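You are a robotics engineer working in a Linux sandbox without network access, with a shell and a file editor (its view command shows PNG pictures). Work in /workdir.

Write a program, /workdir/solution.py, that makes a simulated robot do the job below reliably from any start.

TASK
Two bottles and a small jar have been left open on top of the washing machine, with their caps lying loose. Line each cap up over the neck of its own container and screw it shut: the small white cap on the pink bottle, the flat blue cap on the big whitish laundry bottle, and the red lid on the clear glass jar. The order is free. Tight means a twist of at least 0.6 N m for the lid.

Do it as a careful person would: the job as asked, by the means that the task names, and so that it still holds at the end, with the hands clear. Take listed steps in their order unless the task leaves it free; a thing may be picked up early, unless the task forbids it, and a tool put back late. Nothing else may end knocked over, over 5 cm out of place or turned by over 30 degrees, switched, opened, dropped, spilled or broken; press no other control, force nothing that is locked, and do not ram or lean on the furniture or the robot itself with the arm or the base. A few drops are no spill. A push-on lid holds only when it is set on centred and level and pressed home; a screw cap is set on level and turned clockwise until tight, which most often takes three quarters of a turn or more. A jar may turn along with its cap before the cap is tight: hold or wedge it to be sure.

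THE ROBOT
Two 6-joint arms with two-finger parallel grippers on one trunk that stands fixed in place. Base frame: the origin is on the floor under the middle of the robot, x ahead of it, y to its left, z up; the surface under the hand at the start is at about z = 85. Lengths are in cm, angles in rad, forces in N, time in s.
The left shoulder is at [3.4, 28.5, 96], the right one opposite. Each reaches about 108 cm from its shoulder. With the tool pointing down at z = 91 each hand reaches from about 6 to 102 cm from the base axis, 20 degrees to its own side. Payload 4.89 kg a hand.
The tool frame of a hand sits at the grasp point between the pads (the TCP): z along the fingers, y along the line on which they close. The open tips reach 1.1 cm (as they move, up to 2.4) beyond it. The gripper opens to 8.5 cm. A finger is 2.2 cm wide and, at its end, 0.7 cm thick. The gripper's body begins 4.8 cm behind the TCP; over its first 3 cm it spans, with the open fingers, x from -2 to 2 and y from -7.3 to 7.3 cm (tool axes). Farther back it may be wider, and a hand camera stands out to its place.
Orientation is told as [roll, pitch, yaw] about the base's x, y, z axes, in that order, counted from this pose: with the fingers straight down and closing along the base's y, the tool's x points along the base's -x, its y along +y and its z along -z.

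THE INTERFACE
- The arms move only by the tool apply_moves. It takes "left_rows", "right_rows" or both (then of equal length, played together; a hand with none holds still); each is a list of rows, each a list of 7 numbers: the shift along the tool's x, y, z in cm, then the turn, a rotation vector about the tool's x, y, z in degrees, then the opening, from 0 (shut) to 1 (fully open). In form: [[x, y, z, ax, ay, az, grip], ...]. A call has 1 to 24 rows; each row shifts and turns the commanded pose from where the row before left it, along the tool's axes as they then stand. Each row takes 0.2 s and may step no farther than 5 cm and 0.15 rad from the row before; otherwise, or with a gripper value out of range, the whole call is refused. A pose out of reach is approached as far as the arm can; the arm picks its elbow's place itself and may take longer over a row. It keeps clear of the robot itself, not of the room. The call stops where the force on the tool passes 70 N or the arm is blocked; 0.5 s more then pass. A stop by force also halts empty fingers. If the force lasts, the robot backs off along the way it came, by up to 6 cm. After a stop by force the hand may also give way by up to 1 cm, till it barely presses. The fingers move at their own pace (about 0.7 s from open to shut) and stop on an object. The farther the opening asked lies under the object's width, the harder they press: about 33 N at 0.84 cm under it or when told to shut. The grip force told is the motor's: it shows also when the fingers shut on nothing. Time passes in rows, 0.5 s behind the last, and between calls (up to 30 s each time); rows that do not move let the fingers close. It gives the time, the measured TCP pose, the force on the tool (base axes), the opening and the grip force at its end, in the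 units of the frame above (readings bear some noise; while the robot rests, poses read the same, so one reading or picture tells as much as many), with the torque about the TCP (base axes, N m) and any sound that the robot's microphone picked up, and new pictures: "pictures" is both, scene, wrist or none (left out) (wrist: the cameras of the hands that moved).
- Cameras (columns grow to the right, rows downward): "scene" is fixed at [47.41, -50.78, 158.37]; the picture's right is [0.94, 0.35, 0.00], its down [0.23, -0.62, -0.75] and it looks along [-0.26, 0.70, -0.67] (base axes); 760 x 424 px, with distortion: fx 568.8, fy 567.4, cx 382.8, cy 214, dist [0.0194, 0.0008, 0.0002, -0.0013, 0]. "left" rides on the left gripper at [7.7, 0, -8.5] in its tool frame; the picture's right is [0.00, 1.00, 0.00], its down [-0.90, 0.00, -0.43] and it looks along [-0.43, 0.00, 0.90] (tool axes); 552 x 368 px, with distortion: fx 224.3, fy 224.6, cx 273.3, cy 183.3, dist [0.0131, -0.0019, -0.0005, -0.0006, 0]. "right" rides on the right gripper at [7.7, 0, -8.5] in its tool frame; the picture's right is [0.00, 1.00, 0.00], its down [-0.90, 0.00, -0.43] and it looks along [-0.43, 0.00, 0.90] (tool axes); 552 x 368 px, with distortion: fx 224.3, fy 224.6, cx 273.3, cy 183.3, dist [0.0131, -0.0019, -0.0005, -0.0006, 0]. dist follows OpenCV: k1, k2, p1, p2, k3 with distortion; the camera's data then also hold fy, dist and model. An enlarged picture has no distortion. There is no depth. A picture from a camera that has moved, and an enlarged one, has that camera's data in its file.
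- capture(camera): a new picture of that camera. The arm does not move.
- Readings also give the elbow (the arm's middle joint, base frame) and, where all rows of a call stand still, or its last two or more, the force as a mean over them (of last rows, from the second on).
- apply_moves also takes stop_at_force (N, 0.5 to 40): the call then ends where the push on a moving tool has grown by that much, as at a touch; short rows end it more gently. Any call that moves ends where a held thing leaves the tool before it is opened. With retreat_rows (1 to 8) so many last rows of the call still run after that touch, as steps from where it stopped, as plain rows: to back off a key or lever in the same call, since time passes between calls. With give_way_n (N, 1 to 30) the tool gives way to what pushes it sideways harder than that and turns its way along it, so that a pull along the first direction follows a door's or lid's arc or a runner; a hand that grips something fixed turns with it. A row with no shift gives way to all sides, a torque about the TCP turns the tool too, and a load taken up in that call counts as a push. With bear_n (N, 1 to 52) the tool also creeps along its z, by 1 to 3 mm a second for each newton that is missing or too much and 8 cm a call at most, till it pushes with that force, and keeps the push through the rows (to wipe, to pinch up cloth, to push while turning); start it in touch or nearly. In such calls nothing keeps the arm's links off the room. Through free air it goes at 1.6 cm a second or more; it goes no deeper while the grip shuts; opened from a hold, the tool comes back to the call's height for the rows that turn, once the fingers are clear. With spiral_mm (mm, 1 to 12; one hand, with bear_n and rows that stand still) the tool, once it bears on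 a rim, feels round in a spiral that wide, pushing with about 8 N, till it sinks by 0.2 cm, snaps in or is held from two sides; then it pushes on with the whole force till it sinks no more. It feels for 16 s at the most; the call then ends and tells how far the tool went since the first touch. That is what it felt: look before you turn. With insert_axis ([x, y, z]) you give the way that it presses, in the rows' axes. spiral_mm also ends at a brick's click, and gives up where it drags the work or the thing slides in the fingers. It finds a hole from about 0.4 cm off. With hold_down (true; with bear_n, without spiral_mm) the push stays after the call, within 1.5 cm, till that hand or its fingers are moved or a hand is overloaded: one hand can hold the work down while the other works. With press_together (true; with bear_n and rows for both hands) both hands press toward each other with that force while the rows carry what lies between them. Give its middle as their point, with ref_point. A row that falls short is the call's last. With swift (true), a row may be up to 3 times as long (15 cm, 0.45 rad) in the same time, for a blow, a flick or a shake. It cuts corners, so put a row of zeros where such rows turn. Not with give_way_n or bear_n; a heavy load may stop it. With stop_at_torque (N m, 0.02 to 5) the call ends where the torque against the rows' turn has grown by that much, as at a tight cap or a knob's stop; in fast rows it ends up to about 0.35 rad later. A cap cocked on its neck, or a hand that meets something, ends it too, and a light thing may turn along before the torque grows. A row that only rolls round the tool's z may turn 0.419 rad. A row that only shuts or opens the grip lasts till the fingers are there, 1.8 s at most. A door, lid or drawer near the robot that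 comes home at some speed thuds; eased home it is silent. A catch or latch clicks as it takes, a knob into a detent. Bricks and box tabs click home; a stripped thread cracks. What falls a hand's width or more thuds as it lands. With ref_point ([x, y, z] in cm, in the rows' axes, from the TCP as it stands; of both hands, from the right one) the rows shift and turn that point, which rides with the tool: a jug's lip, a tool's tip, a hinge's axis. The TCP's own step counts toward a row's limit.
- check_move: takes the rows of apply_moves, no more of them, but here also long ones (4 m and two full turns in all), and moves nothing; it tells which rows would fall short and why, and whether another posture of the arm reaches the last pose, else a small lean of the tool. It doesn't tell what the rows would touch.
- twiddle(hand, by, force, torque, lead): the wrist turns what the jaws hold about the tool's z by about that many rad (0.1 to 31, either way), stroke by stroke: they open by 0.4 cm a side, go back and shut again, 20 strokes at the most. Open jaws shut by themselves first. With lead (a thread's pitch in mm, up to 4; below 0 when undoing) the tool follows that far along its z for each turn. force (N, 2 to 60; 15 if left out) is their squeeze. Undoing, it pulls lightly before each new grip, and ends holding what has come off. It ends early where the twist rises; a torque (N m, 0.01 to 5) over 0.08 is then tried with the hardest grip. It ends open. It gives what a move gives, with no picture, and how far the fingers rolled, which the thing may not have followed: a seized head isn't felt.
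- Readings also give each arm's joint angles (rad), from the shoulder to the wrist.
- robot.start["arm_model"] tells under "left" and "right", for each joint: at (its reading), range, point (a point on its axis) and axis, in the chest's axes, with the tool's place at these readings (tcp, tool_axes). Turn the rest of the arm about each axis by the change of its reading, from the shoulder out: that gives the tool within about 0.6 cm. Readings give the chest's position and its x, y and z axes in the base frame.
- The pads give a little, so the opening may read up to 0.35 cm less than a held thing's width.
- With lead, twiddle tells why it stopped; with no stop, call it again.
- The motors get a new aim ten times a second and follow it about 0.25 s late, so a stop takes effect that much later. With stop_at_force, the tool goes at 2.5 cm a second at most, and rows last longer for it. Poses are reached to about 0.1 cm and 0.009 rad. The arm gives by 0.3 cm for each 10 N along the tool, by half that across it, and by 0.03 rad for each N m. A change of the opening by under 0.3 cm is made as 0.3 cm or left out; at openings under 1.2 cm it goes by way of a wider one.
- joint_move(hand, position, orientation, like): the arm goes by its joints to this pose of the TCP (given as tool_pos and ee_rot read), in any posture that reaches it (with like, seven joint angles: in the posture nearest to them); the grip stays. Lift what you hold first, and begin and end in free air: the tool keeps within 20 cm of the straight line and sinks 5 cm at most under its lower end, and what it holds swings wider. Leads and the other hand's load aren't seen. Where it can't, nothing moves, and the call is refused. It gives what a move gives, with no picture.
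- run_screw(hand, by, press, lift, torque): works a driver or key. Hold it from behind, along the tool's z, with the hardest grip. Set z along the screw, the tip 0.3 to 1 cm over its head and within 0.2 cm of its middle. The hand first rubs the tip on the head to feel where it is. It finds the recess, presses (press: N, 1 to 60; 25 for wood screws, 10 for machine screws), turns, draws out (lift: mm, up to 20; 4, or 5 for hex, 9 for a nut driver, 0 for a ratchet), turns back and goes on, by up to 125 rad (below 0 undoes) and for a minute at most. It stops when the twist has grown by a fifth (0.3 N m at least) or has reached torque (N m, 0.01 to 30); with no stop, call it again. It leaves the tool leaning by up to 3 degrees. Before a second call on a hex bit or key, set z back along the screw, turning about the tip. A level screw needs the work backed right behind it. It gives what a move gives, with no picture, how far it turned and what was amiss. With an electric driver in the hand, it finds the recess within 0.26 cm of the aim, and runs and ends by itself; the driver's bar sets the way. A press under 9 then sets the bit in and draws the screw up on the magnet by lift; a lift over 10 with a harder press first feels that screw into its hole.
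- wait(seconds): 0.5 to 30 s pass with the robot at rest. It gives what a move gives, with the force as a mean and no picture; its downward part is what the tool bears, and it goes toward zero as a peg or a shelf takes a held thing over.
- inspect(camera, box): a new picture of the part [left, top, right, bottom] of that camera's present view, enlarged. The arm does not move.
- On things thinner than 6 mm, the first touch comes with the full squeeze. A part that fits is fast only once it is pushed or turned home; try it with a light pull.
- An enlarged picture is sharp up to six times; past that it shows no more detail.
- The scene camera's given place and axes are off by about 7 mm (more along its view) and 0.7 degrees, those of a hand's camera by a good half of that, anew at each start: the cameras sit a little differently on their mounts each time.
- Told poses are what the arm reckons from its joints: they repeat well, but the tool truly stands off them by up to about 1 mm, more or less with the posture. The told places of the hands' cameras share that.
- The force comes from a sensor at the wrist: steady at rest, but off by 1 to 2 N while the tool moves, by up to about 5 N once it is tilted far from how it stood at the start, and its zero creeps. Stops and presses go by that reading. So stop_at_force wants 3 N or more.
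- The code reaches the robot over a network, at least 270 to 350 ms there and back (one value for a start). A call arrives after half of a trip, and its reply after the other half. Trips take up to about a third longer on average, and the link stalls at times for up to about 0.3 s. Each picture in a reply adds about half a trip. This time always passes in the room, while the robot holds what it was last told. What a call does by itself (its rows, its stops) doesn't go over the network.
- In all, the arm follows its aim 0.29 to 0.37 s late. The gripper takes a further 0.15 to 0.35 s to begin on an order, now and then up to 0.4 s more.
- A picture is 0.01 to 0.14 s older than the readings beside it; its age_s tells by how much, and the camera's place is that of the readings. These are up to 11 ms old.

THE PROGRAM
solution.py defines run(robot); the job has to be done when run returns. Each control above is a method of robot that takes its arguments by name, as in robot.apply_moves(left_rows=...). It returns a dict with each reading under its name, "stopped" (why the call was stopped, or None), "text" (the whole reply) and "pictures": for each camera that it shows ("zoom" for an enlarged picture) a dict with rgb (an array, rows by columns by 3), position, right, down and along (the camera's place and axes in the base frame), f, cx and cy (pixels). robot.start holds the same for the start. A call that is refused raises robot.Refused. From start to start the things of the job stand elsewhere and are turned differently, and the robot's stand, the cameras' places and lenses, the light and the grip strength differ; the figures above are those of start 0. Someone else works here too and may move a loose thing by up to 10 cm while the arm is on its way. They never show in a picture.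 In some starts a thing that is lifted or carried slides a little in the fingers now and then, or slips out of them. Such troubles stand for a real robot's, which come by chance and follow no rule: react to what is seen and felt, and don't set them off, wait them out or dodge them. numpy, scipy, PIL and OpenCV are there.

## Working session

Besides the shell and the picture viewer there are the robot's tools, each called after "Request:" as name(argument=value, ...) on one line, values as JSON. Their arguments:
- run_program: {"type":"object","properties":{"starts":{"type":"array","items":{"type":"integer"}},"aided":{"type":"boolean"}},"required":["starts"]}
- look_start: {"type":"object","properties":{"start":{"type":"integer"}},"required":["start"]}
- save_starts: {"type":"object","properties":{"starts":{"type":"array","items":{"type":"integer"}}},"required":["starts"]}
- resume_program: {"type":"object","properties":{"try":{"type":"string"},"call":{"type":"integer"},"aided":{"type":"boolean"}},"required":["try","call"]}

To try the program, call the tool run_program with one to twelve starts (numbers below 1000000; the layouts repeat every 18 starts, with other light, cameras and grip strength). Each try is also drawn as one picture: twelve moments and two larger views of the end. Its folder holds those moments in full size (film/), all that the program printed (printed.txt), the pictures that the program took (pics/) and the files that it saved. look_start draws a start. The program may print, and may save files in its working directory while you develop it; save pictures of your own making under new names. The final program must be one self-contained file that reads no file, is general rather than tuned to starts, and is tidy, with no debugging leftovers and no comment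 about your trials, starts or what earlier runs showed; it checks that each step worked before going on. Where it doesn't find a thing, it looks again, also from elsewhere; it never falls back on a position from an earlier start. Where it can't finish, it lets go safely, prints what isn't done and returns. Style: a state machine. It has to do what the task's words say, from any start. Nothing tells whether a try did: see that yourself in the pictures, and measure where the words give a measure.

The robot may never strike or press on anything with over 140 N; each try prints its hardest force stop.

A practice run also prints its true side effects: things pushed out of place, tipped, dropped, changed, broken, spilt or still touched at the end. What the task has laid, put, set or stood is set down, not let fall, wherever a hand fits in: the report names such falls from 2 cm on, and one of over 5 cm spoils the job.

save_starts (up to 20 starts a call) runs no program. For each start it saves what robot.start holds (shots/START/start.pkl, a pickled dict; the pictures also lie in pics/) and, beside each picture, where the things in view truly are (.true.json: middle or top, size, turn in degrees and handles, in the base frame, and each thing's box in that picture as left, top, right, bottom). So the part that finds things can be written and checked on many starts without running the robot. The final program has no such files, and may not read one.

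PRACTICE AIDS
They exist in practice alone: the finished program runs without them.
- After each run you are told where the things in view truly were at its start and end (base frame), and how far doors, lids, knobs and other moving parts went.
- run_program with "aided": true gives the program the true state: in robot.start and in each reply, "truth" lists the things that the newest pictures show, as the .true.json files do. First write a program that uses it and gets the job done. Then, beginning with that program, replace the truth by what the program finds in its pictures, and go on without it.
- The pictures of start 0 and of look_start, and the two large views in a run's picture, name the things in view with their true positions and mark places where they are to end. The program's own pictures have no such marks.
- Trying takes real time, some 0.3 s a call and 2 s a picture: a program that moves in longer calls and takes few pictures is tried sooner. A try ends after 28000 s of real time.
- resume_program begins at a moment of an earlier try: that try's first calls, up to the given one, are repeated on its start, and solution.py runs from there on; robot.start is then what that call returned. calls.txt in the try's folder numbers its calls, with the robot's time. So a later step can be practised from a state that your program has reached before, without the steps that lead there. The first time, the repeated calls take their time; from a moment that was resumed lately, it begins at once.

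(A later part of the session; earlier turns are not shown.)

```bash
cd /workdir; ls; ls dev; wc -l dev/p*.py; cat dev/p1_geometry.py
```

```text
dev
old_dev_v1
pics
runs
shots
solution.py
start0
tools_list.py
v
base.py
both.sh
build.sh
dbg.py
ed.py
fake.py
lib.py
log.py
m1.py
m2.py
m3.py
m4.py
mont.py
old
p1_geometry.py
p2_planning.py
p3_driver.py
p4_seeing.py
p5_machine.py
pic.py
q1.py
q2.py
q3.py
q4.py
q5.py
q6.py
slide.py
stat.py
t1.py
t2.py
t3.py
x1.py
x2.py
x3.py
  318 dev/p1_geometry.py
  421 dev/p2_planning.py
  123 dev/p3_driver.py
  317 dev/p4_seeing.py
  473 dev/p5_machine.py
    6 dev/pic.py
 1658 total
"""Screws three loose caps onto their containers on top of the washing machine.

For each container one hand holds it from the side while the other sets the cap
on from above and turns it until the wrist feels that it is tight.  A thing that
stands too cramped for this is first moved aside, and is put back afterwards.
Everything is found in the hand cameras' pictures, and every move is checked
beforehand against a model of the arms, the room and the things on the top.

Lengths are in cm, forces in N, torques in N m; places are in the base frame.
"""
import functools
import heapq
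import itertools
from dataclasses import dataclass, replace
from enum import Enum, auto

import cv2
import numpy as np
from scipy.optimize import least_squares
from scipy.spatial.distance import cdist
from scipy.spatial.transform import Rotation

# ------------------------------------------------------------------ the things

HANDS = ("left", "right")
OTHER = {"left": "right", "right": "left"}
OPEN = 8.5
UP = np.array([0.0, 0.0, 1.0])
TOP_Z = 85.0


@dataclass(frozen=True)
class Mark:
    """How a thing shows from above."""
    circles: tuple   # level circles on it as (radius, height), the plainest first
    least: tuple     # bounds of the Lab colour inside the first, counted from white
    most: tuple

    @property
    def height(self):
        return self.circles[0][1]

    @property
    def radii(self):
        return np.array([radius for radius, _ in self.circles])

    def raised(self, rise):
        return replace(self, circles=tuple((radius, height + rise) for radius, height in self.circles))


@dataclass(frozen=True)
class Thing:
    """An upright round thing."""
    name: str
    outline: tuple            # a stack of (radius, height of the upper end)
    mark: Mark
    hold_height: float = 0.0  # where holding pads cross its axis
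    hold_ahead: float = 0.0   # how far beyond the holding hand's TCP that is
    hold_dips: tuple = ()     # degrees by which holding fingers may point down

    @property
    def radius(self):
        return self.outline[0][0]

    @property
    def height(self):
        return self.outline[-1][1]


@dataclass(frozen=True)
class Job:
    container: Thing
    cap: Thing
    rim: float           # height of the neck's rim
    least_twist: float   # enough where the fingers slip on the cap


PINK_BOTTLE = Thing(
    "pink bottle", ((2.7, 10.8), (2.2, 11.9), (1.6, 15.5)),
    Mark(((1.21, 14.8), (1.57, 13.15)), (-100, 0.5, -20), (-10, 40, 10)), 7.8, 0.8, (20, 30, 40))
LAUNDRY_BOTTLE = Thing(
    "laundry bottle", ((4.2, 13.5), (3.7, 14.6), (3.1, 15.9), (2.5, 17.0), (2.2, 20.5)),
    Mark(((1.81, 19.8), (2.17, 18.05)), (-100, -8, -18), (-10, 3, 8)), 11.2, -0.1, (10, 20, 30))
JAR = Thing(
    "jar", ((3.2, 3.9), (2.7, 6.6)),
    Mark(((2.71, 4.65), (2.39, 4.65)), (-55, -9, -12), (15, 6, 12)), 2.1, 0.9, (24, 30, 41, 65, 90))
WHITE_CAP = Thing(
    "white cap", ((1.6, 1.6),),
    Mark(((1.55, 1.55), (1.6, 0.2)), (-45, -4, -14), (25, 6, 16)), 1.35, 1.6, (60, 75))
BLUE_CAP = Thing(
    "blue cap", ((2.2, 1.6),),
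    Mark(((2.15, 1.5), (2.22, 0.12)), (-60, -30, -50), (15, -2, -5)), 1.35, 1.45, (60, 75))
RED_LID = Thing(
    "red lid", ((2.7, 1.3),),
    Mark(((2.67, 1.3), (2.73, 0.12)), (-60, 6, 2), (15, 50, 50)), 1.25, 1.4, (60, 75))
DOSING_CUP = Thing("dosing cup", ((3.1, 6.1),), Mark(((2.9, 6.0),), (-100, -30, -50), (-8, -1, -5)))

JOBS = (
    Job(LAUNDRY_BOTTLE, BLUE_CAP, 19.8, 0.5),
    Job(PINK_BOTTLE, WHITE_CAP, 14.8, 0.45),
    Job(JAR, RED_LID, 6.0, 0.65),
)

# -------------------------------------------------------------------- geometry

FINGERS_DOWN = np.diag([-1.0, 1.0, -1.0])
CAMERA_PLACE = np.array([7.7, 0.0, -8.5])   # of a hand camera, in the tool frame


def turn(axis, degrees):
    return Rotation.from_euler(axis, degrees, degrees=True).as_matrix()


def attitude(azimuth, dip=90.0, camera_up=False):
    """Tool axes for fingers that point toward an azimuth and dip below the level."""
    axes = turn("z", azimuth) @ turn("y", dip - 90.0) @ FINGERS_DOWN
    return axes @ np.diag([-1.0, -1.0, 1.0]) if camera_up else axes


def at_height(xy, height):
    return np.array([xy[0], xy[1], TOP_Z + height])


def unit(vector):
    return vector / np.linalg.norm(vector, axis=-1, keepdims=True)


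def dot(a, b):
    return np.sum(a * b, axis=-1)


def ring(count):
    """Level unit vectors all round."""
    angles = np.arange(count) * 2 * np.pi / count
    return np.stack([np.cos(angles), np.sin(angles), np.zeros(count)], axis=-1)


def apart(a, b):
    return np.linalg.norm(a - b, axis=-1)


def tip_reach(width):
    """How far the finger tips reach beyond the TCP at this opening."""
    return np.sqrt(33.05 - (width / 2 - 0.55) ** 2) - 3.3


def hand_spheres(width):
    """The gripper with its camera as rows of x, y, z, radius in the tool frame."""
    half, tip = width / 2, tip_reach(width)
    knuckle = np.array([half + 0.85, tip - 4.4])
    heel = np.array([min(half + 2.7, 6.7), tip - 5.0])
    hinge = np.array([6.1 + 0.06 * width, -7.0 - 0.2 * width])
    rows = []
    for side in (-1, 1):
        for x in (-0.6, 0.6):
            rows.append((x, side * (half + 0.4), tip - 0.5, 0.55))
            rows += [(x, side * (half + 0.7), tip - back, 0.75) for back in (1.4, 2.4, 3.4)]
            outer = [knuckle, *np.linspace(heel, hinge, 4)]
            rows += [(x, side * y, z, 0.85) for y, z in outer]
            inner = np.linspace(knuckle, (1.3, -7.9), 5)
            rows += [(2.1 * x, side * y, z, 0.75) for y, z in inner]
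        rows += [(0, side * 1.0, -6.3, 1.7), (0, side * 2.5, -8.3, 2.0)]
        for y in (side * 0.8,):
            rows += [(-4.5, y, z, 1.15) for z in (-9.3, -11.2)]
            rows += [(x, y, z, 1.05) for x, z in ((7.3, -9.6), (8.4, -9.1), (7.9, -10.8), (9.0, -10.3))]
    rows += [(5.5, 0, -11.4, 1.1), (0, 0, -12.3, 3.9), (0, 0, -14.8, 3.9)]
    return np.array(rows)


class Arm:
    """Closed-form kinematics of one arm; the right one is the left one mirrored."""

    JOINTS = (0, 1, 3, 4, 5, 6)
    BULGES = np.array([(0, 0, -12.3, 3.9), (8.1, 0, -9.9, 2.6), (-4.2, 0, -10.2, 2.6),
                       (0, -6.3, -8.0, 2.9), (0, 6.3, -8.0, 2.9), (0, -4.5, 0, 1.5), (0, 4.5, 0, 1.5)])
    UPPER_ARM_OFFSET = 13.8

    def __init__(self, hand, start):
        model = start["arm_model"][hand]
        point, axis = np.array(model["point"]), np.array(model["axis"])
        self.mirror = np.array([1.0, 1.0 if hand == "left" else -1.0, 1.0])
        self.base = (point[0] + start["chest position"]) * self.mirror
        self.upper = np.linalg.norm(np.cross(point[3] - point[1], axis[1]))
        self.fore = np.linalg.norm(np.cross(point[4] - point[3], axis[1]))
        self.offset = abs(dot(point[5] - point[0], axis[1]))
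        self.wrist = abs(dot(point[6] - point[5], axis[5]))
        self.tool = abs(dot(np.array(model["tcp"]) - point[5], axis[6]))
        limits = np.array(model["range"])[list(self.JOINTS)]
        self.low, self.high = limits[:, 0] + 0.08, limits[:, 1] - 0.08
        self.low[2], self.low[4], self.high[4] = 0.35, 0.3, np.pi - 0.3

    def allows(self, joints):
        """Whether the joints are in range, the wrist is well out from the shoulder and the gripper off the arm."""
        across, elbow_at, fore_end, _, centre, *_ = self._chain(joints)
        position, axes = self.forward(joints)
        bulges = (position[..., None, :] + self.BULGES[:, :3] @ np.swapaxes(axes, -1, -2)) * self.mirror
        allowed = np.all((joints >= self.low) & (joints <= self.high), axis=-1)
        allowed &= dot(centre - self.base, np.cross(across, UP)) >= 6.0
        inward = self.UPPER_ARM_OFFSET * across
        for end, other_end, least in ((fore_end, elbow_at, 6.0), (elbow_at - inward, self.base - inward, 10.0)):
            offsets, way = bulges - end[..., None, :], unit(other_end - end)[..., None, :]
            gaps = apart(offsets, np.maximum(dot(offsets, way), 0)[..., None] * way) - self.BULGES[:, 3]
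            allowed &= np.all(gaps >= least, axis=-1)
        return allowed

    def inverse(self, position, axes):
        """Joint angles for tool poses; those out of reach break the joints' limits."""
        x_axis, z_axis = axes[..., 0] * self.mirror, axes[..., 2] * self.mirror
        centre = position * self.mirror - self.tool * z_axis - self.base
        x_axis, z_axis, centre = np.broadcast_arrays(x_axis, z_axis, centre)
        span = np.maximum(np.hypot(centre[..., 0], centre[..., 1]), self.offset)
        pan = -np.arctan2(centre[..., 1], centre[..., 0]) - np.arcsin(self.offset / span)
        out, across = self._plane(pan)
        link = unit(np.cross(z_axis, across) + 1e-12)
        pitch = np.arctan2(-link[..., 2], dot(link, out))
        reach = dot(centre - self.wrist * link, out)
        rise = (centre - self.wrist * link)[..., 2]
        cosine = (reach ** 2 + rise ** 2 - self.upper ** 2 - self.fore ** 2) / (2 * self.upper * self.fore)
        elbow = np.arccos(np.clip(cosine, -1, 1))
        lift = np.arctan2(reach, rise) - np.arctan2(self.fore * np.sin(elbow), self.upper + self.fore * np.cos(elbow))
        bend = (lift + elbow - pitch - self.low[3]) % (2 * np.pi) + self.low[3]
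        swing = np.arccos(np.clip(-dot(z_axis, across), -1, 1))
        roll = np.arctan2(dot(z_axis, np.cross(link, x_axis)), -dot(link, x_axis))
        return np.stack([pan, lift, elbow, bend, swing, roll], axis=-1)

    @staticmethod
    def _plane(pan):
        cos, sin, zero = np.cos(pan), np.sin(pan), np.zeros_like(pan)
        return np.stack([cos, -sin, zero], axis=-1), np.stack([sin, cos, zero], axis=-1)

    def _chain(self, joints):
        out, across = self._plane(joints[..., 0])
        lift, elbow, bend, swing, roll = (joints[..., i, None] for i in range(1, 6))
        elbow_at = self.base + self.upper * (out * np.sin(lift) + UP * np.cos(lift))
        fore_end = elbow_at + self.fore * (out * np.sin(lift + elbow) + UP * np.cos(lift + elbow))
        link = out * np.cos(lift + elbow - bend) - UP * np.sin(lift + elbow - bend)
        z_axis = -across * np.cos(swing) - np.cross(link, across) * np.sin(swing)
        x_axis = -link * np.cos(roll) + np.cross(z_axis, link) * np.sin(roll)
        centre = fore_end - self.offset * across + self.wrist * link
        return across, elbow_at, fore_end, link, centre, x_axis, z_axis

    def forward(self, joints):
        """The TCP's place and the tool's axes."""
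        *_, centre, x_axis, z_axis = self._chain(joints)
        x_axis, z_axis = x_axis * self.mirror, z_axis * self.mirror
        axes = np.stack([x_axis, np.cross(z_axis, x_axis), z_axis], axis=-1)
        return centre * self.mirror + self.tool * z_axis, axes

    def spheres(self, joints, width, load=()):
        """Centres and radii of spheres that cover the arm, the hand and its load."""
        across, elbow_at, fore_end, link, centre, _, z_axis = self._chain(joints)
        inward = self.UPPER_ARM_OFFSET * across
        tubes = (
            (0.75 * self.base + 0.25 * elbow_at - inward, elbow_at - inward, 5.5, 6),
            (elbow_at - 14.7 * across, elbow_at - 1.0 * across, 6.2, 3),
            (elbow_at - 0.7 * across, fore_end - 0.7 * across, 4.5, 10),
            (fore_end + 1.3 * across, fore_end - self.offset * across, 4.4, 5),
            (centre - (self.wrist + 2.0) * link, centre + 1.0 * link, 4.4, 5),
            (centre - 2.0 * z_axis, centre + 7.0 * z_axis, 4.3, 4),
        )
        centres = [np.linspace(a, b, n, axis=-2) * self.mirror for a, b, _, n in tubes]
        radii = [np.full(n, radius) for *_, radius, n in tubes]
        position, axes = self.forward(joints)
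        hand = np.vstack([hand_spheres(width), *load])
        centres.append(position[..., None, :] + hand[:, :3] @ np.swapaxes(axes, -1, -2))
        return np.concatenate(centres, axis=-2), np.concatenate(radii + [hand[:, 3]])


@dataclass
class Room:
    """The fixed surroundings, measured from the washer top's front right corner."""
    corner: np.ndarray
    doubt: float = 0.0   # how far off the corner may be

    SIZE = (54.5, 59.5)
    SHELF_FRONT, SHELF_UNDERSIDE = 33.8, 42.0
    BACK_WALL, LEFT_WALL = 55.5, 74.0   # up to the plug and to the towels
    DOOR = (-51.0, 40.0)                # the open door stands behind and to the left of this
    MAST, MAST_RADIUS = (-11.0, 0.0), 4.5

    def on_top(self, xy, border):
        inside = np.asarray(xy) - self.corner
        return np.all((inside >= border) & (inside <= np.array(self.SIZE) - border), axis=-1)

    def distance(self, points):
        """To the shelf, the walls, the door and the robot's mast."""
        x, y = points[..., 0] - self.corner[0], points[..., 1] - self.corner[1]
        shelf = box_distance(self.SHELF_FRONT - x - self.doubt, TOP_Z + self.SHELF_UNDERSIDE - points[..., 2])
        door = box_distance(x - self.DOOR[0], self.DOOR[1] - y)
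        walls = np.minimum(np.minimum(self.BACK_WALL - x, self.LEFT_WALL - y), door) - self.doubt
        return np.minimum(np.minimum(shelf, walls), apart(points[..., :2], self.MAST) - self.MAST_RADIUS)


def box_distance(a, b):
    """Signed distance to the quadrant where both a and b are below zero."""
    return np.hypot(np.maximum(a, 0), np.maximum(b, 0)) + np.minimum(np.maximum(a, b), 0)


def thing_distance(points, thing, xy):
    radial = np.hypot(points[..., 0] - xy[0], points[..., 1] - xy[1])
    height = points[..., 2] - TOP_Z
    return np.min([box_distance(radial - radius, height - top) for radius, top in thing.outline], axis=0)


def gaps_to(body, other):
    """The gap from each sphere of a body, in any number of poses, to another body."""
    (centres, radii), (other_centres, other_radii) = body, other
    gaps = cdist(centres.reshape(-1, 3), other_centres) - other_radii
    return gaps.min(axis=1).reshape(centres.shape[:-1]) - radii


def arm_gaps(body, other):
    """The same between two arms, whose links the robot keeps farther apart than their hands."""
    return gaps_to(*((centres, radii + 1.3 * (radii > 4.0)) for centres, radii in (body, other)))


def joined(*bodies):
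    return np.vstack([centres for centres, _ in bodies]), np.hstack([radii for _, radii in bodies])
```

```bash
cd /workdir; cat dev/p2_planning.py
```

```text
# -------------------------------------------------------------------- planning

TABLE_OVERLAP = 0.5      # the spheres that cover a hand stand out from it by this much
WORK_MARGIN = 1.0        # least gap to other things at slow, checked poses
TRAVEL_MARGIN = 2.5
HAND_MARGIN = 0.25       # least gap between the two grippers at work
STAND_OFF = 8.0          # a holding hand closes in from this far back
CARRY_HEIGHT = 0.4       # open containers are moved just clear of the top
HOVER = 3.0              # a hand waits this far above the place where it works on a cap
TIP_GAP = 0.25           # finger tips stay this far above a cap's lower edge
CAP_SEATED = 0.65        # a cap's top over the rim when it is set on
CAP_TIGHT = 0.38         # and when it is screwed down
FINGER_PLAY = 1.2        # the opening beyond a cap's width between strokes
PICK_PLAY = 2.0          # and when it is picked up
YAWS = np.arange(-180, 180, 7.5)
LEAST_STROKE = 45.0

# The hands' axes as they face each other, with their jaws crosswise, to hand a cap over.
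FACING = {"left": attitude(-97.0, 40.0) @ turn("z", -100.0)}
FACING["right"] = FACING["left"] @ turn("x", 180.0) @ turn("z", 90.0)


@dataclass(frozen=True)
class Hold:
    """A way to hold a thing that stands on the top."""
    thing: Thing
    hand: str
    azimuth: float
    dip: float
    camera_up: bool

    def axes(self):
        return attitude(self.azimuth, self.dip, self.camera_up)

    @property
    def opening(self):
        return min(OPEN, 2 * self.thing.radius + 2.6)

    def position(self, xy, back=0.0):
        return at_height(xy, self.thing.hold_height) - (self.thing.hold_ahead + back) * self.axes[:, 2]


@dataclass
class Plan:
    """How a thing is held and where it is to stand; with a job, its cap is screwed on there."""
    hold: Hold
    source: np.ndarray
    spot: np.ndarray
    job: Job = None
    stroke: tuple = ()   # the turning hand's yaw at the start and the end of a stroke

    @property
    def turner(self):
        return OTHER[self.hold.hand]

    @property
    def carries(self):
        return apart(self.source, self.spot) > 0


def grip_height(cap, top):
    """Height of the TCP that takes a cap whose top is at this height."""
    return top - cap.height + TIP_GAP + tip_reach(2 * cap.radius)


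def peek_position(job, xy, axes):
    """Where the turning hand waits beside a neck, so that its camera sees past the cap that it holds."""
    height = grip_height(job.cap, job.rim + CAP_SEATED) + HOVER
    return at_height(xy, height) - (job.cap.radius + 1.3) * axes[..., 0]


def turning_poses(job, xy, yaws):
    """The turning hand's lowest and highest place above a container, and its axes at each yaw."""
    height = grip_height(job.cap, job.rim + CAP_SEATED)
    positions = np.array([[at_height(xy, height - 0.3)], [at_height(xy, height + HOVER)]])
    return positions, np.array([attitude(yaw) for yaw in yaws])


@functools.lru_cache(maxsize=None)
def hand_gaps(job, dip, camera_up):
    """The gap between the two grippers for each yaw in YAWS, counted from the hold's azimuth."""
    hold = Hold(job.container, "", 0.0, dip, camera_up)
    holder, turner = hand_spheres(2 * job.container.radius), hand_spheres(2 * job.cap.radius + FINGER_PLAY)
    positions, axes = turning_poses(job, (0, 0), YAWS)
    return gaps_to((positions[0] + turner[:, :3] @ np.swapaxes(axes, -1, -2), turner[:, 3]),
                   (hold.position((0, 0)) + holder[:, :3] @ hold.axes.T, holder[:, 3])).min(axis=-1)


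def longest_run(flags):
    """First and last index of the longest run of true values."""
    turns = np.flatnonzero(np.diff(np.concatenate([[0], flags, [0]]))).reshape(-1, 2)
    return max(turns - (0, 1), key=np.ptp, default=(0, 0))


@dataclass
class Planner:
    """Answers where the arms can go among the things on the top."""
    arms: dict
    room: Room
    places: dict
    parked: dict                      # each arm's body while it waits
    failed: frozenset = frozenset()   # holds that did not work

    def supposing(self, thing, xy):
        return replace(self, places={**self.places, thing: xy})

    def gaps(self, body, skip=(), other=None):
        """The gap from each sphere to the room, the things and the other arm; negative inside the top."""
        centres, radii = body
        gaps = np.where(centres[..., 2] - radii > TOP_Z - TABLE_OVERLAP, self.room.distance(centres), -10.0)
        low = centres[..., 2] < TOP_Z + 32.0
        points, low_gaps = centres[low], gaps[low]
        for thing, xy in self.places.items():
            if thing not in skip:
                low_gaps = np.minimum(low_gaps, thing_distance(points, thing, xy))
        gaps[low] = low_gaps
        return np.minimum(gaps - radii, arm_gaps(body, other)) if other else gaps - radii

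    def pose_clearance(self, hand, position, axes, width, skip=(), other=None):
        """The clearance of tool poses; negative where the arm cannot take them."""
        arm = self.arms[hand]
        joints = arm.inverse(position, axes)
        reached = arm.allows(joints)
        gaps = np.full(reached.shape, -10.0)
        if reached.any():
            gaps[reached] = self.gaps(arm.spheres(joints[reached], width), skip, other).min(axis=-1)
        return gaps

    def body(self, hand, position, axes, width):
        arm = self.arms[hand]
        return arm.spheres(arm.inverse(position, axes), width)

    # ---- holding and moving things

    def hold_clearance(self, holds, stations):
        """Least gap of each hold (all of one hand on one thing) over stations of (xy, distance back)."""
        if not holds:
            return np.zeros(0)
        first = holds[0]
        axes = np.array([hold.axes for hold in holds])[:, None]
        crossings = np.array([at_height(xy, first.thing.hold_height) for xy, _ in stations])
        backs = np.array([[first.thing.hold_ahead + back] for _, back in stations])
        return self.pose_clearance(first.hand, crossings - backs * axes[..., 2], axes, first.opening,
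                                   [first.thing], self.parked[OTHER[first.hand]]).min(axis=1)

    def holds(self, thing, hand):
        """The holds that can close in on a thing where it stands, and their clearances."""
        holds = [Hold(thing, hand, azimuth, dip, camera_up)
                 for azimuth in YAWS for dip in thing.hold_dips for camera_up in (False, True)[:1 + (dip < 90)]]
        gaps = self.hold_clearance(holds, [(self.places[thing], part * STAND_OFF) for part in (0.0, 0.5, 1.0)])
        usable = [gap >= WORK_MARGIN and hold not in self.failed for hold, gap in zip(holds, gaps)]
        return list(itertools.compress(holds, usable)), gaps[usable]

    def carry_clearance(self, holds, spot):
        """Least gap of each hold on the straight way to a spot and as it leaves there."""
        start = self.places[holds[0].thing]
        way = np.linspace(start, spot, int(apart(start, spot) / 3.5) + 2)[1:]
        return self.hold_clearance(holds, [(xy, 0.0) for xy in way] + [(spot, STAND_OFF / 2), (spot, STAND_OFF)])

    def elbow_room(self, thing, spots):
        """The gap from a thing at each spot to the nearest other thing."""
        gaps = [apart(spots, xy) - thing.radius - other.radius for other, xy in self.places.items() if other != thing]
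        return np.min([*gaps, np.full(spots.shape[:-1], 14.0)], axis=0)

    def free_way(self, thing, spots):
        """Whether a thing passes the others on its straight way to each spot."""
        gaps = self.elbow_room(thing, np.linspace(self.places[thing], spots, 16))
        return np.all(gaps >= np.minimum(WORK_MARGIN, gaps[0]), axis=0)

    def spots_near(self, thing, distances):
        """Spots at these distances that a thing can be moved to in a straight line."""
        spots = self.places[thing] + np.vstack([distance * ring(18)[:, :2] for distance in distances])
        return spots[self.room.on_top(spots, thing.radius + 3.0) & self.free_way(thing, spots)]

    def shift(self, thing, spots, wanted=lambda planner: True):
        """A plan to move a thing to the first of these spots that it can get to and where it is wanted."""
        usable = [(holds, gaps) for holds, gaps in (self.holds(thing, hand) for hand in HANDS) if holds]
        tried = 0
        for spot in spots if usable else ():
            rated = [(min(gap, 3.0) + hold.dip / 200, hold) for holds, gaps in usable
                     for hold, gap in zip(holds, np.minimum(gaps, self.carry_clearance(holds, spot)))
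                     if gap >= WORK_MARGIN]
            if rated and wanted(self.supposing(thing, spot)):
                return Plan(max(rated, key=lambda item: item[0])[1], self.places[thing], spot)
            tried += bool(rated)
            if tried > 40:
                break
        return None

    def shift_aside(self, thing, wanted):
        """A plan to move a thing to a roomy spot near the robot."""
        spots = self.spots_near(thing, (4.0, 7.0, 10.0, 14.0, 18.0, 23.0))
        marks = self.elbow_room(thing, spots) - 0.2 * apart(spots, self.places[thing]) - 0.3 * np.abs(spots[:, 0] - 46)
        return self.shift(thing, spots[np.argsort(-marks)], wanted)

    def put_back(self, thing, home):
        """A plan to move a thing to where it stood, or next to that."""
        spots = home + np.vstack([(0, 0), *(distance * ring(8)[:, :2] for distance in (1.0, 2.0))])
        return self.shift(thing, spots[self.free_way(thing, spots)])

    def make_room(self, job):
        """A plan that clears the way for a job: moves its cap, its container or a neighbour."""
        def cap_is_free(planner):
            return any(planner.pick_yaws(job.cap, hand, self.parked[OTHER[hand]], 2.0) for hand in HANDS)

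        if job.cap in self.places and not cap_is_free(self):
            cramped, plan = job.cap, self.shift_aside(job.cap, cap_is_free)
        else:
            cramped, plan = job.container, self.shift_aside(job.container, lambda planner: planner.capping(job, ()))
        xy = self.places[cramped]
        for other in sorted(self.places, key=lambda other: apart(self.places[other], xy)):
            distance = apart(self.places[other], xy)
            if not plan and other.hold_dips and 0 < distance < 22:
                plan = self.shift_aside(other, lambda planner: apart(planner.places[other], xy) > distance + 5)
        return plan

    # ---- turning caps

    def yaws_above(self, hand, xy):
        """The yaws that a hand above xy can take, in clockwise order."""
        arm = self.arms[hand]
        middle = -np.degrees(arm.inverse(at_height(xy, 15.0), attitude(0.0))[5]) * arm.mirror[1]
        return 7.5 * np.round(middle / 7.5) + np.arange(165.0, -166.0, -7.5)

    def pick_yaws(self, cap, hand, other=None, margin=WORK_MARGIN, liked=None):
        """Yaws at which a hand can take a cap from the top, the roomiest near the liked one first."""
        xy = self.places[cap]
        yaws = self.yaws_above(hand, xy)
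        positions = np.array([[at_height(xy, grip_height(cap, cap.height) + rise)] for rise in (0.0, HOVER)])
        axes = np.array([attitude(yaw) for yaw in yaws])
        gaps = self.pose_clearance(hand, positions, axes, 2 * cap.radius + PICK_PLAY, [cap], other).min(axis=0)
        order = np.argsort(np.abs(yaws - (np.median(yaws) if liked is None else liked)) / 150 - np.minimum(gaps, 3.0))
        return [yaws[i] for i in order if gaps[i] >= margin]

    def resting_pose(self, cap, hand, other, near):
        """The nearest roomy spot where a hand can set a cap down, and its yaw there."""
        spots = np.array([near + distance * way[:2] for distance in range(0, 40, 4) for way in ring(12)])
        for spot in spots[self.room.on_top(spots, 6.0) & (self.elbow_room(cap, spots) >= 4.0)]:
            for yaw in self.supposing(cap, spot).pick_yaws(cap, hand, other, TRAVEL_MARGIN):
                return spot, yaw
        return None

    def meeting_point(self):
        """The lowest point at which the hands can face each other."""
        for z, y, x in itertools.product(range(114, 132, 4), (0, -8, -16), (44, 38)):
            point = np.array([x, y, z], float)
            if all(self.pose_clearance(hand, point - np.outer((1.7, 7.0), axes[:, 2]), axes, OPEN).min() >= TRAVEL_MARGIN
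                   for hand, axes in FACING.items()):
                return point
        return None

    def setting_yaw(self, plan, other, liked):
        """The yaw within the stroke at which to bring the cap: the roomiest near the liked one."""
        job, yaws = plan.job, np.arange(plan.stroke[1], plan.stroke[0] + 1.0, 7.5)
        axes = np.array([attitude(yaw) for yaw in yaws])
        gaps = self.pose_clearance(plan.turner, peek_position(job, self.places[job.container], axes), axes,
                                   2 * job.cap.radius, [job.container], other)
        middle = np.median(self.yaws_above(plan.turner, plan.spot))
        liked = middle + (liked - middle + 180) % 360 - 180
        return yaws[np.argmax(np.minimum(gaps, 2.5) - np.abs(yaws - liked) / 150)]

    def best_stroke(self, job, hold, yaws, gaps):
        """The best stroke beside a hold: its margin, a mark for its length, and its yaws."""
        between = np.interp(yaws - hold.azimuth, YAWS, hand_gaps(job, hold.dip, hold.camera_up), period=360)
        for margin in (2.5, 1.7, WORK_MARGIN):
            first, last = longest_run((gaps >= margin) & (between >= HAND_MARGIN * margin / WORK_MARGIN))
            if yaws[first] - yaws[last] >= LEAST_STROKE:
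                return margin, min(yaws[first] - yaws[last], 150.0) / 150.0, (yaws[first], yaws[last])
        return None

    def capping(self, job, distances=(3.0, 5.5, 8.0, 11.0, 14.0, 18.0)):
        """The best plan to shut a container; the holding hand moves it only where that gains room."""
        thing, rated = job.container, []
        spots = [self.places[thing], *(self.spots_near(thing, distances) if distances else ())]
        for hand in HANDS:
            if job.cap in self.places and not self.pick_yaws(job.cap, OTHER[hand]):
                continue
            holds, gaps = self.holds(thing, hand)
            beside = [hand_gaps(job, hold.dip, hold.camera_up).max() >= HAND_MARGIN for hold in holds]
            holds, gaps = list(itertools.compress(holds, beside)), gaps[beside]
            for spot in spots if holds else ():
                yaws = self.yaws_above(OTHER[hand], spot)
                turning = self.pose_clearance(OTHER[hand], *turning_poses(job, spot, yaws),
                                              2 * job.cap.radius + FINGER_PLAY, [thing]).min(axis=0)
                if np.sum(turning >= WORK_MARGIN) * 7.5 <= LEAST_STROKE:
                    continue
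                moved = apart(spot, spots[0])
                for hold, gap in zip(holds, np.minimum(gaps, self.carry_clearance(holds, spot))):
                    stroke = gap >= WORK_MARGIN and self.best_stroke(job, hold, yaws, turning)
                    if stroke:
                        mark = min(gap, stroke[0]) + 0.6 * stroke[1] - 0.03 * moved - 0.6 * (moved > 0)
                        rated.append((mark, Plan(hold, spots[0], spot, job, stroke[2])))
        rated.sort(key=lambda item: -item[0])
        best = rated[:30] + rated[30::len(rated) // 40 + 1]
        return next((plan for _, plan in best if self.arms_fit(plan)), None)

    def arms_fit(self, plan):
        """Whether the turning arm passes the holding arm, at the container and at the loose cap."""
        hold, job = plan.hold, plan.job
        holder = self.body(hold.hand, hold.position(plan.spot), hold.axes, 2 * job.container.radius)
        poses = turning_poses(job, plan.spot, np.linspace(*plan.stroke, 7))
        centres, radii = self.body(plan.turner, *poses, 2 * job.cap.radius + FINGER_PLAY)
        links = radii > 4.0
        gap = min(arm_gaps((centres[..., links, :], radii[links]), holder).min(),
                  arm_gaps((centres, radii), (holder[0][links], holder[1][links])).min())
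        moved = self.supposing(job.container, plan.spot)
        return gap >= WORK_MARGIN and (job.cap not in self.places or moved.pick_yaws(job.cap, plan.turner, holder))

    # ---- looking

    def viewpoints(self, hand, joints, thing, mark, other, keep_off):
        """Tool poses from which a hand's camera sees a thing past the other arm, the best first."""
        arm, target = self.arms[hand], at_height(self.places[thing], mark.height)
        choices = np.array(list(itertools.product(range(-180, 180, 30), (90, 70, 50), (18, 25, 33, 42))), float)
        axes = np.array([attitude(azimuth, dip) for azimuth, dip, _ in choices])
        eyes = target - choices[:, 2:] * (axes @ (-0.26, 0.0, 0.97))
        positions = eyes - axes @ CAMERA_PLACE
        lines = np.linspace(eyes[:, None], target + mark.radii[0] * ring(4), 30, axis=1)[:, 4:]
        lines = lines.reshape(len(eyes), -1, 3)
        free = ((self.pose_clearance(hand, positions, axes, OPEN, other=keep_off) >= TRAVEL_MARGIN + 0.5)
                & (self.gaps((lines, np.zeros(lines.shape[1])), [thing], other).min(axis=-1) >= 0.2))
        costs = choices[:, 2] - 0.3 * choices[:, 1] + 4.0 * apart(arm.inverse(positions, axes), joints)
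        return [(positions[i], axes[i]) for i in np.argsort(costs) if free[i]]

    # ---- travel

    def route(self, hand, start, goal, width, load, other):
        """Joint angles to pass through from start to goal, or None."""
        ends = np.array([start, goal])
        for margin, taper, tries in ((TRAVEL_MARGIN, 0.15, 200), (1.3, 0.04, 1200)):
            router = Router(self, self.arms[hand], ends, (width, load), other, margin, taper)
            route = router.search(tries)
            if route:
                return router.shortened(route)
        return None


class Router:
    """Grows a tree of free moves from each end of a route until the two meet."""

    LEVERS = np.array([55.0, 55.0, 40.0, 25.0, 22.0, 9.0])   # cm for each joint's radian
    chance = np.random.default_rng(0)

    def __init__(self, planner, arm, ends, hand, other, margin, taper):
        self.planner, self.arm, self.ends, self.hand, self.other = planner, arm, ends, hand, other
        self.margin, self.taper = margin, taper
        self.end_centres, self.end_gaps = self.centres_and_gaps(ends)

    def centres_and_gaps(self, joints):
        centres, radii = body = self.arm.spheres(joints, *self.hand)
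        return centres, np.minimum(self.planner.gaps(body, other=self.other), centres[..., 2] - radii - TOP_Z + 1.0)

    def free(self, joints):
        """Whether poses keep the margin, which tapers off toward an end that lies in close quarters."""
        centres, gaps = self.centres_and_gaps(joints)
        tapered = np.min(self.end_gaps - 0.25 + self.taper * apart(centres[:, None], self.end_centres), axis=1)
        reached = self.arm.allows(joints) | (cdist(joints, self.ends).min(axis=1) < 0.2)
        return reached & np.all(gaps >= np.minimum(tapered, self.margin), axis=-1)

    def length(self, start, end):
        return apart(start * self.LEVERS, end * self.LEVERS)

    def advance(self, start, end):
        """How far the straight way is free, and whether that is all of it."""
        way = np.linspace(start, end, int(self.length(start, end) / 1.2) + 2)
        for first in range(1, len(way), 16):
            free = self.free(way[first:first + 16])
            if not free.all():
                return way[(first + free.argmin()) * 3 // 4 - 1 if first + free.argmin() > 1 else 0], False
        return end, True

    def grow(self, tree, target):
        """Extends the nearest branch of a tree, a list of routes from its root, toward a target."""
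        branch = tree[np.argmin(self.length(np.array([branch[-1] for branch in tree]), target))]
        tip, arrived = self.advance(branch[-1], target)
        if not arrived and self.length(tip, branch[-1]) < 1.0:
            return None, False
        tree.append([*branch, tip])
        return tree[-1], arrived

    def stray(self, joints, toward):
        """A pose at random near another: mostly higher, farther back and turned toward a third."""
        position, axes = self.arm.forward(joints)
        size, share = self.chance.choice([3.0, 7.0, 14.0]), self.chance.choice([0.0, self.chance.random()])
        position = position + size * (self.chance.normal(0, 0.6, 3) + 0.7 * UP - 0.4 * axes[:, 2] - (0.2, 0, 0))
        spin = share * Rotation.from_matrix(axes.T @ self.arm.forward(toward)[1]).as_rotvec()
        return self.arm.inverse(position, axes @ Rotation.from_rotvec(spin + self.chance.normal(0, size / 80, 3)).as_matrix())

    def search(self, tries):
        if self.advance(*self.ends)[1]:
            return list(self.ends)
        trees = [[[end]] for end in self.ends]
        for attempt in range(tries):
            side = attempt % 2
            tree, other_tree = trees[side], trees[1 - side]
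            target = self.stray(tree[self.chance.integers(len(tree))][-1], self.ends[1 - side])
            branch, _ = self.grow(tree, target)
            other_branch, met = self.grow(other_tree, branch[-1]) if branch else (None, False)
            if met:
                return (branch + other_branch[-2::-1])[::1 - 2 * side]
        return None

    def shortened(self, route):
        """The route with its corners left out or drawn in wherever that is free."""
        for pull in (0.6, 0.4, 0.25):
            corner = 1
            while corner < len(route) - 1:
                before, after = route[corner - 1], route[corner + 1]
                if self.advance(before, after)[1]:
                    del route[corner]
                    continue
                for toward in (before + after) / 2, before, after:
                    drawn = route[corner] + pull * (toward - route[corner])
                    if self.advance(before, drawn)[1] and self.advance(drawn, after)[1]:
                        route[corner] = drawn
                        break
                corner += 1
        return route
```

```bash
cd /workdir; cat dev/p3_driver.py
```

```text
# ---------------------------------------------------------------------- moving

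class Trouble(Exception):
    """A step did not work out."""


class Mishap(Trouble):
    """A thing was moved or has slipped, which is no fault of the plan."""


class Driver:
    """Turns tool poses into the robot's rows and keeps its latest readings."""

    def __init__(self, robot):
        self.robot = robot
        self.reading = robot.start
        self.arms = {hand: Arm(hand, robot.start) for hand in HANDS}
        self.opening = dict.fromkeys(HANDS, OPEN)
        self.sunk = dict.fromkeys(HANDS, 0.0)   # how far a hand's aim lies beyond it after pressing

    def position(self, hand):
        return np.array(self.reading[f"{hand}_tool_pos"])

    def axes(self, hand):
        return Rotation.from_euler("xyz", self.reading[f"{hand}_ee_rot"]).as_matrix() @ FINGERS_DOWN

    def yaw(self, hand):
        return np.degrees(self.reading[f"{hand}_ee_rot"][2])

    def joints(self, hand):
        return self.arms[hand].inverse(self.position(hand), self.axes(hand))

    def width(self, hand):
        return self.reading[f"{hand}_grip_width"]

    def twist(self, hand):
        """The torque with which the work resists a clockwise turn."""
        return self.reading[f"{hand}_torque"][2]

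    def body(self, hand):
        return self.arms[hand].spheres(self.joints(hand), self.width(hand))

    def holds(self, hand, thing):
        return self.opening[hand] == 0 and abs(self.width(hand) + 0.15 - 2 * thing.radius) < 0.55

    def send(self, hand, rows, **options):
        """Plays rows of shift and turn; tells why they were stopped, if they were."""
        grip = self.opening[hand] / OPEN
        rows = [[*map(float, row), grip] for row in rows]
        for first in range(0, len(rows), 24):
            self.reading = self.robot.apply_moves(**{f"{hand}_rows": rows[first:first + 24]}, **options)
            if self.reading["stopped"]:
                return self.reading["stopped"]
        return None

    def press(self, hand, rows, force, **options):
        """Plays rows while the hand presses along its fingers."""
        stopped = self.send(hand, rows, bear_n=force, **options)
        self.sunk[hand] = 0.0 if stopped else 0.05 * force
        return stopped

    def follow(self, hand, positions, attitudes, **options):
        axes, rows = self.axes(hand), []
        position, self.sunk[hand] = self.position(hand) + self.sunk[hand] * axes[:, 2], 0.0
        for next_position, next_axes in zip(positions, attitudes):
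            spin = Rotation.from_matrix(axes.T @ next_axes).as_rotvec(degrees=True)
            rows.append([*axes.T @ (next_position - position), *spin])
            position, axes = next_position, next_axes
        return self.send(hand, rows, **options)

    def line(self, hand, position, axes, step=2.0, **options):
        """A straight move in steps of at most this length."""
        start, start_axes = self.position(hand), self.axes(hand)
        spin = Rotation.from_matrix(start_axes.T @ axes).as_rotvec()
        count = int(max(apart(position, start) / step, np.linalg.norm(spin) / 0.12)) + 1
        parts = np.arange(1, count + 1)[:, None] / count
        attitudes = start_axes @ Rotation.from_rotvec(parts * spin).as_matrix()
        return self.follow(hand, start + parts * (position - start), attitudes, **options)

    def miss(self, hand, position, axes):
        """How far a hand is from a pose, a radian counting as 12 cm."""
        angle = Rotation.from_matrix(self.axes(hand).T @ axes).magnitude()
        return max(apart(self.position(hand), position), 12 * angle)

    def check_arrival(self, hand, position, axes, stopped):
        if stopped and "left the tool" in stopped:
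            raise Mishap(f"what the {hand} hand held has slipped out")
        if stopped or self.miss(hand, position, axes) > 0.9:
            raise Trouble(f"the {hand} hand did not get to its place ({stopped or 'it fell short'})")

    def move(self, hand, position, axes, **options):
        """A straight move that has to arrive."""
        self.check_arrival(hand, position, axes, self.line(hand, position, axes, **options))

    def settle(self, hand, position, axes):
        """A short move, made good once if it ends more than a millimetre off."""
        for _ in range(2):
            if self.miss(hand, position, axes) > 0.1:
                self.move(hand, position, axes, step=1.0)

    def along(self, hand, route):
        """Follows a route of joint angles, pausing at its corners."""
        arm, fine = self.arms[hand], np.linspace(0, 1, 200)
        for start, end in zip(route, route[1:]):
            positions, attitudes = arm.forward(start + fine[:, None] * (end - start))
            spins = Rotation.from_matrix(np.swapaxes(attitudes[:-1], 1, 2) @ attitudes[1:]).magnitude()
            effort = np.cumsum(np.maximum(apart(positions[1:], positions[:-1]) / 3.0, spins / 0.13) + 1e-9)
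            count = int(effort[-1]) + 1
            parts = np.interp(np.arange(1, count + 1) / count, effort / effort[-1], fine[1:])
            positions, attitudes = arm.forward(start + parts[:, None] * (end - start))
            self.check_arrival(hand, positions[-1], attitudes[-1], self.follow(hand, positions, attitudes))

    def grip(self, hand, opening):
        if opening != self.opening[hand]:
            self.opening[hand] = opening
            self.send(hand, [np.zeros(6)])

    def clasp(self, hand, thing):
        self.grip(hand, 0.0)
        if not self.holds(hand, thing):
            raise Trouble(f"the {hand} hand closed to {self.width(hand)} cm, not on the {thing.name}")
```

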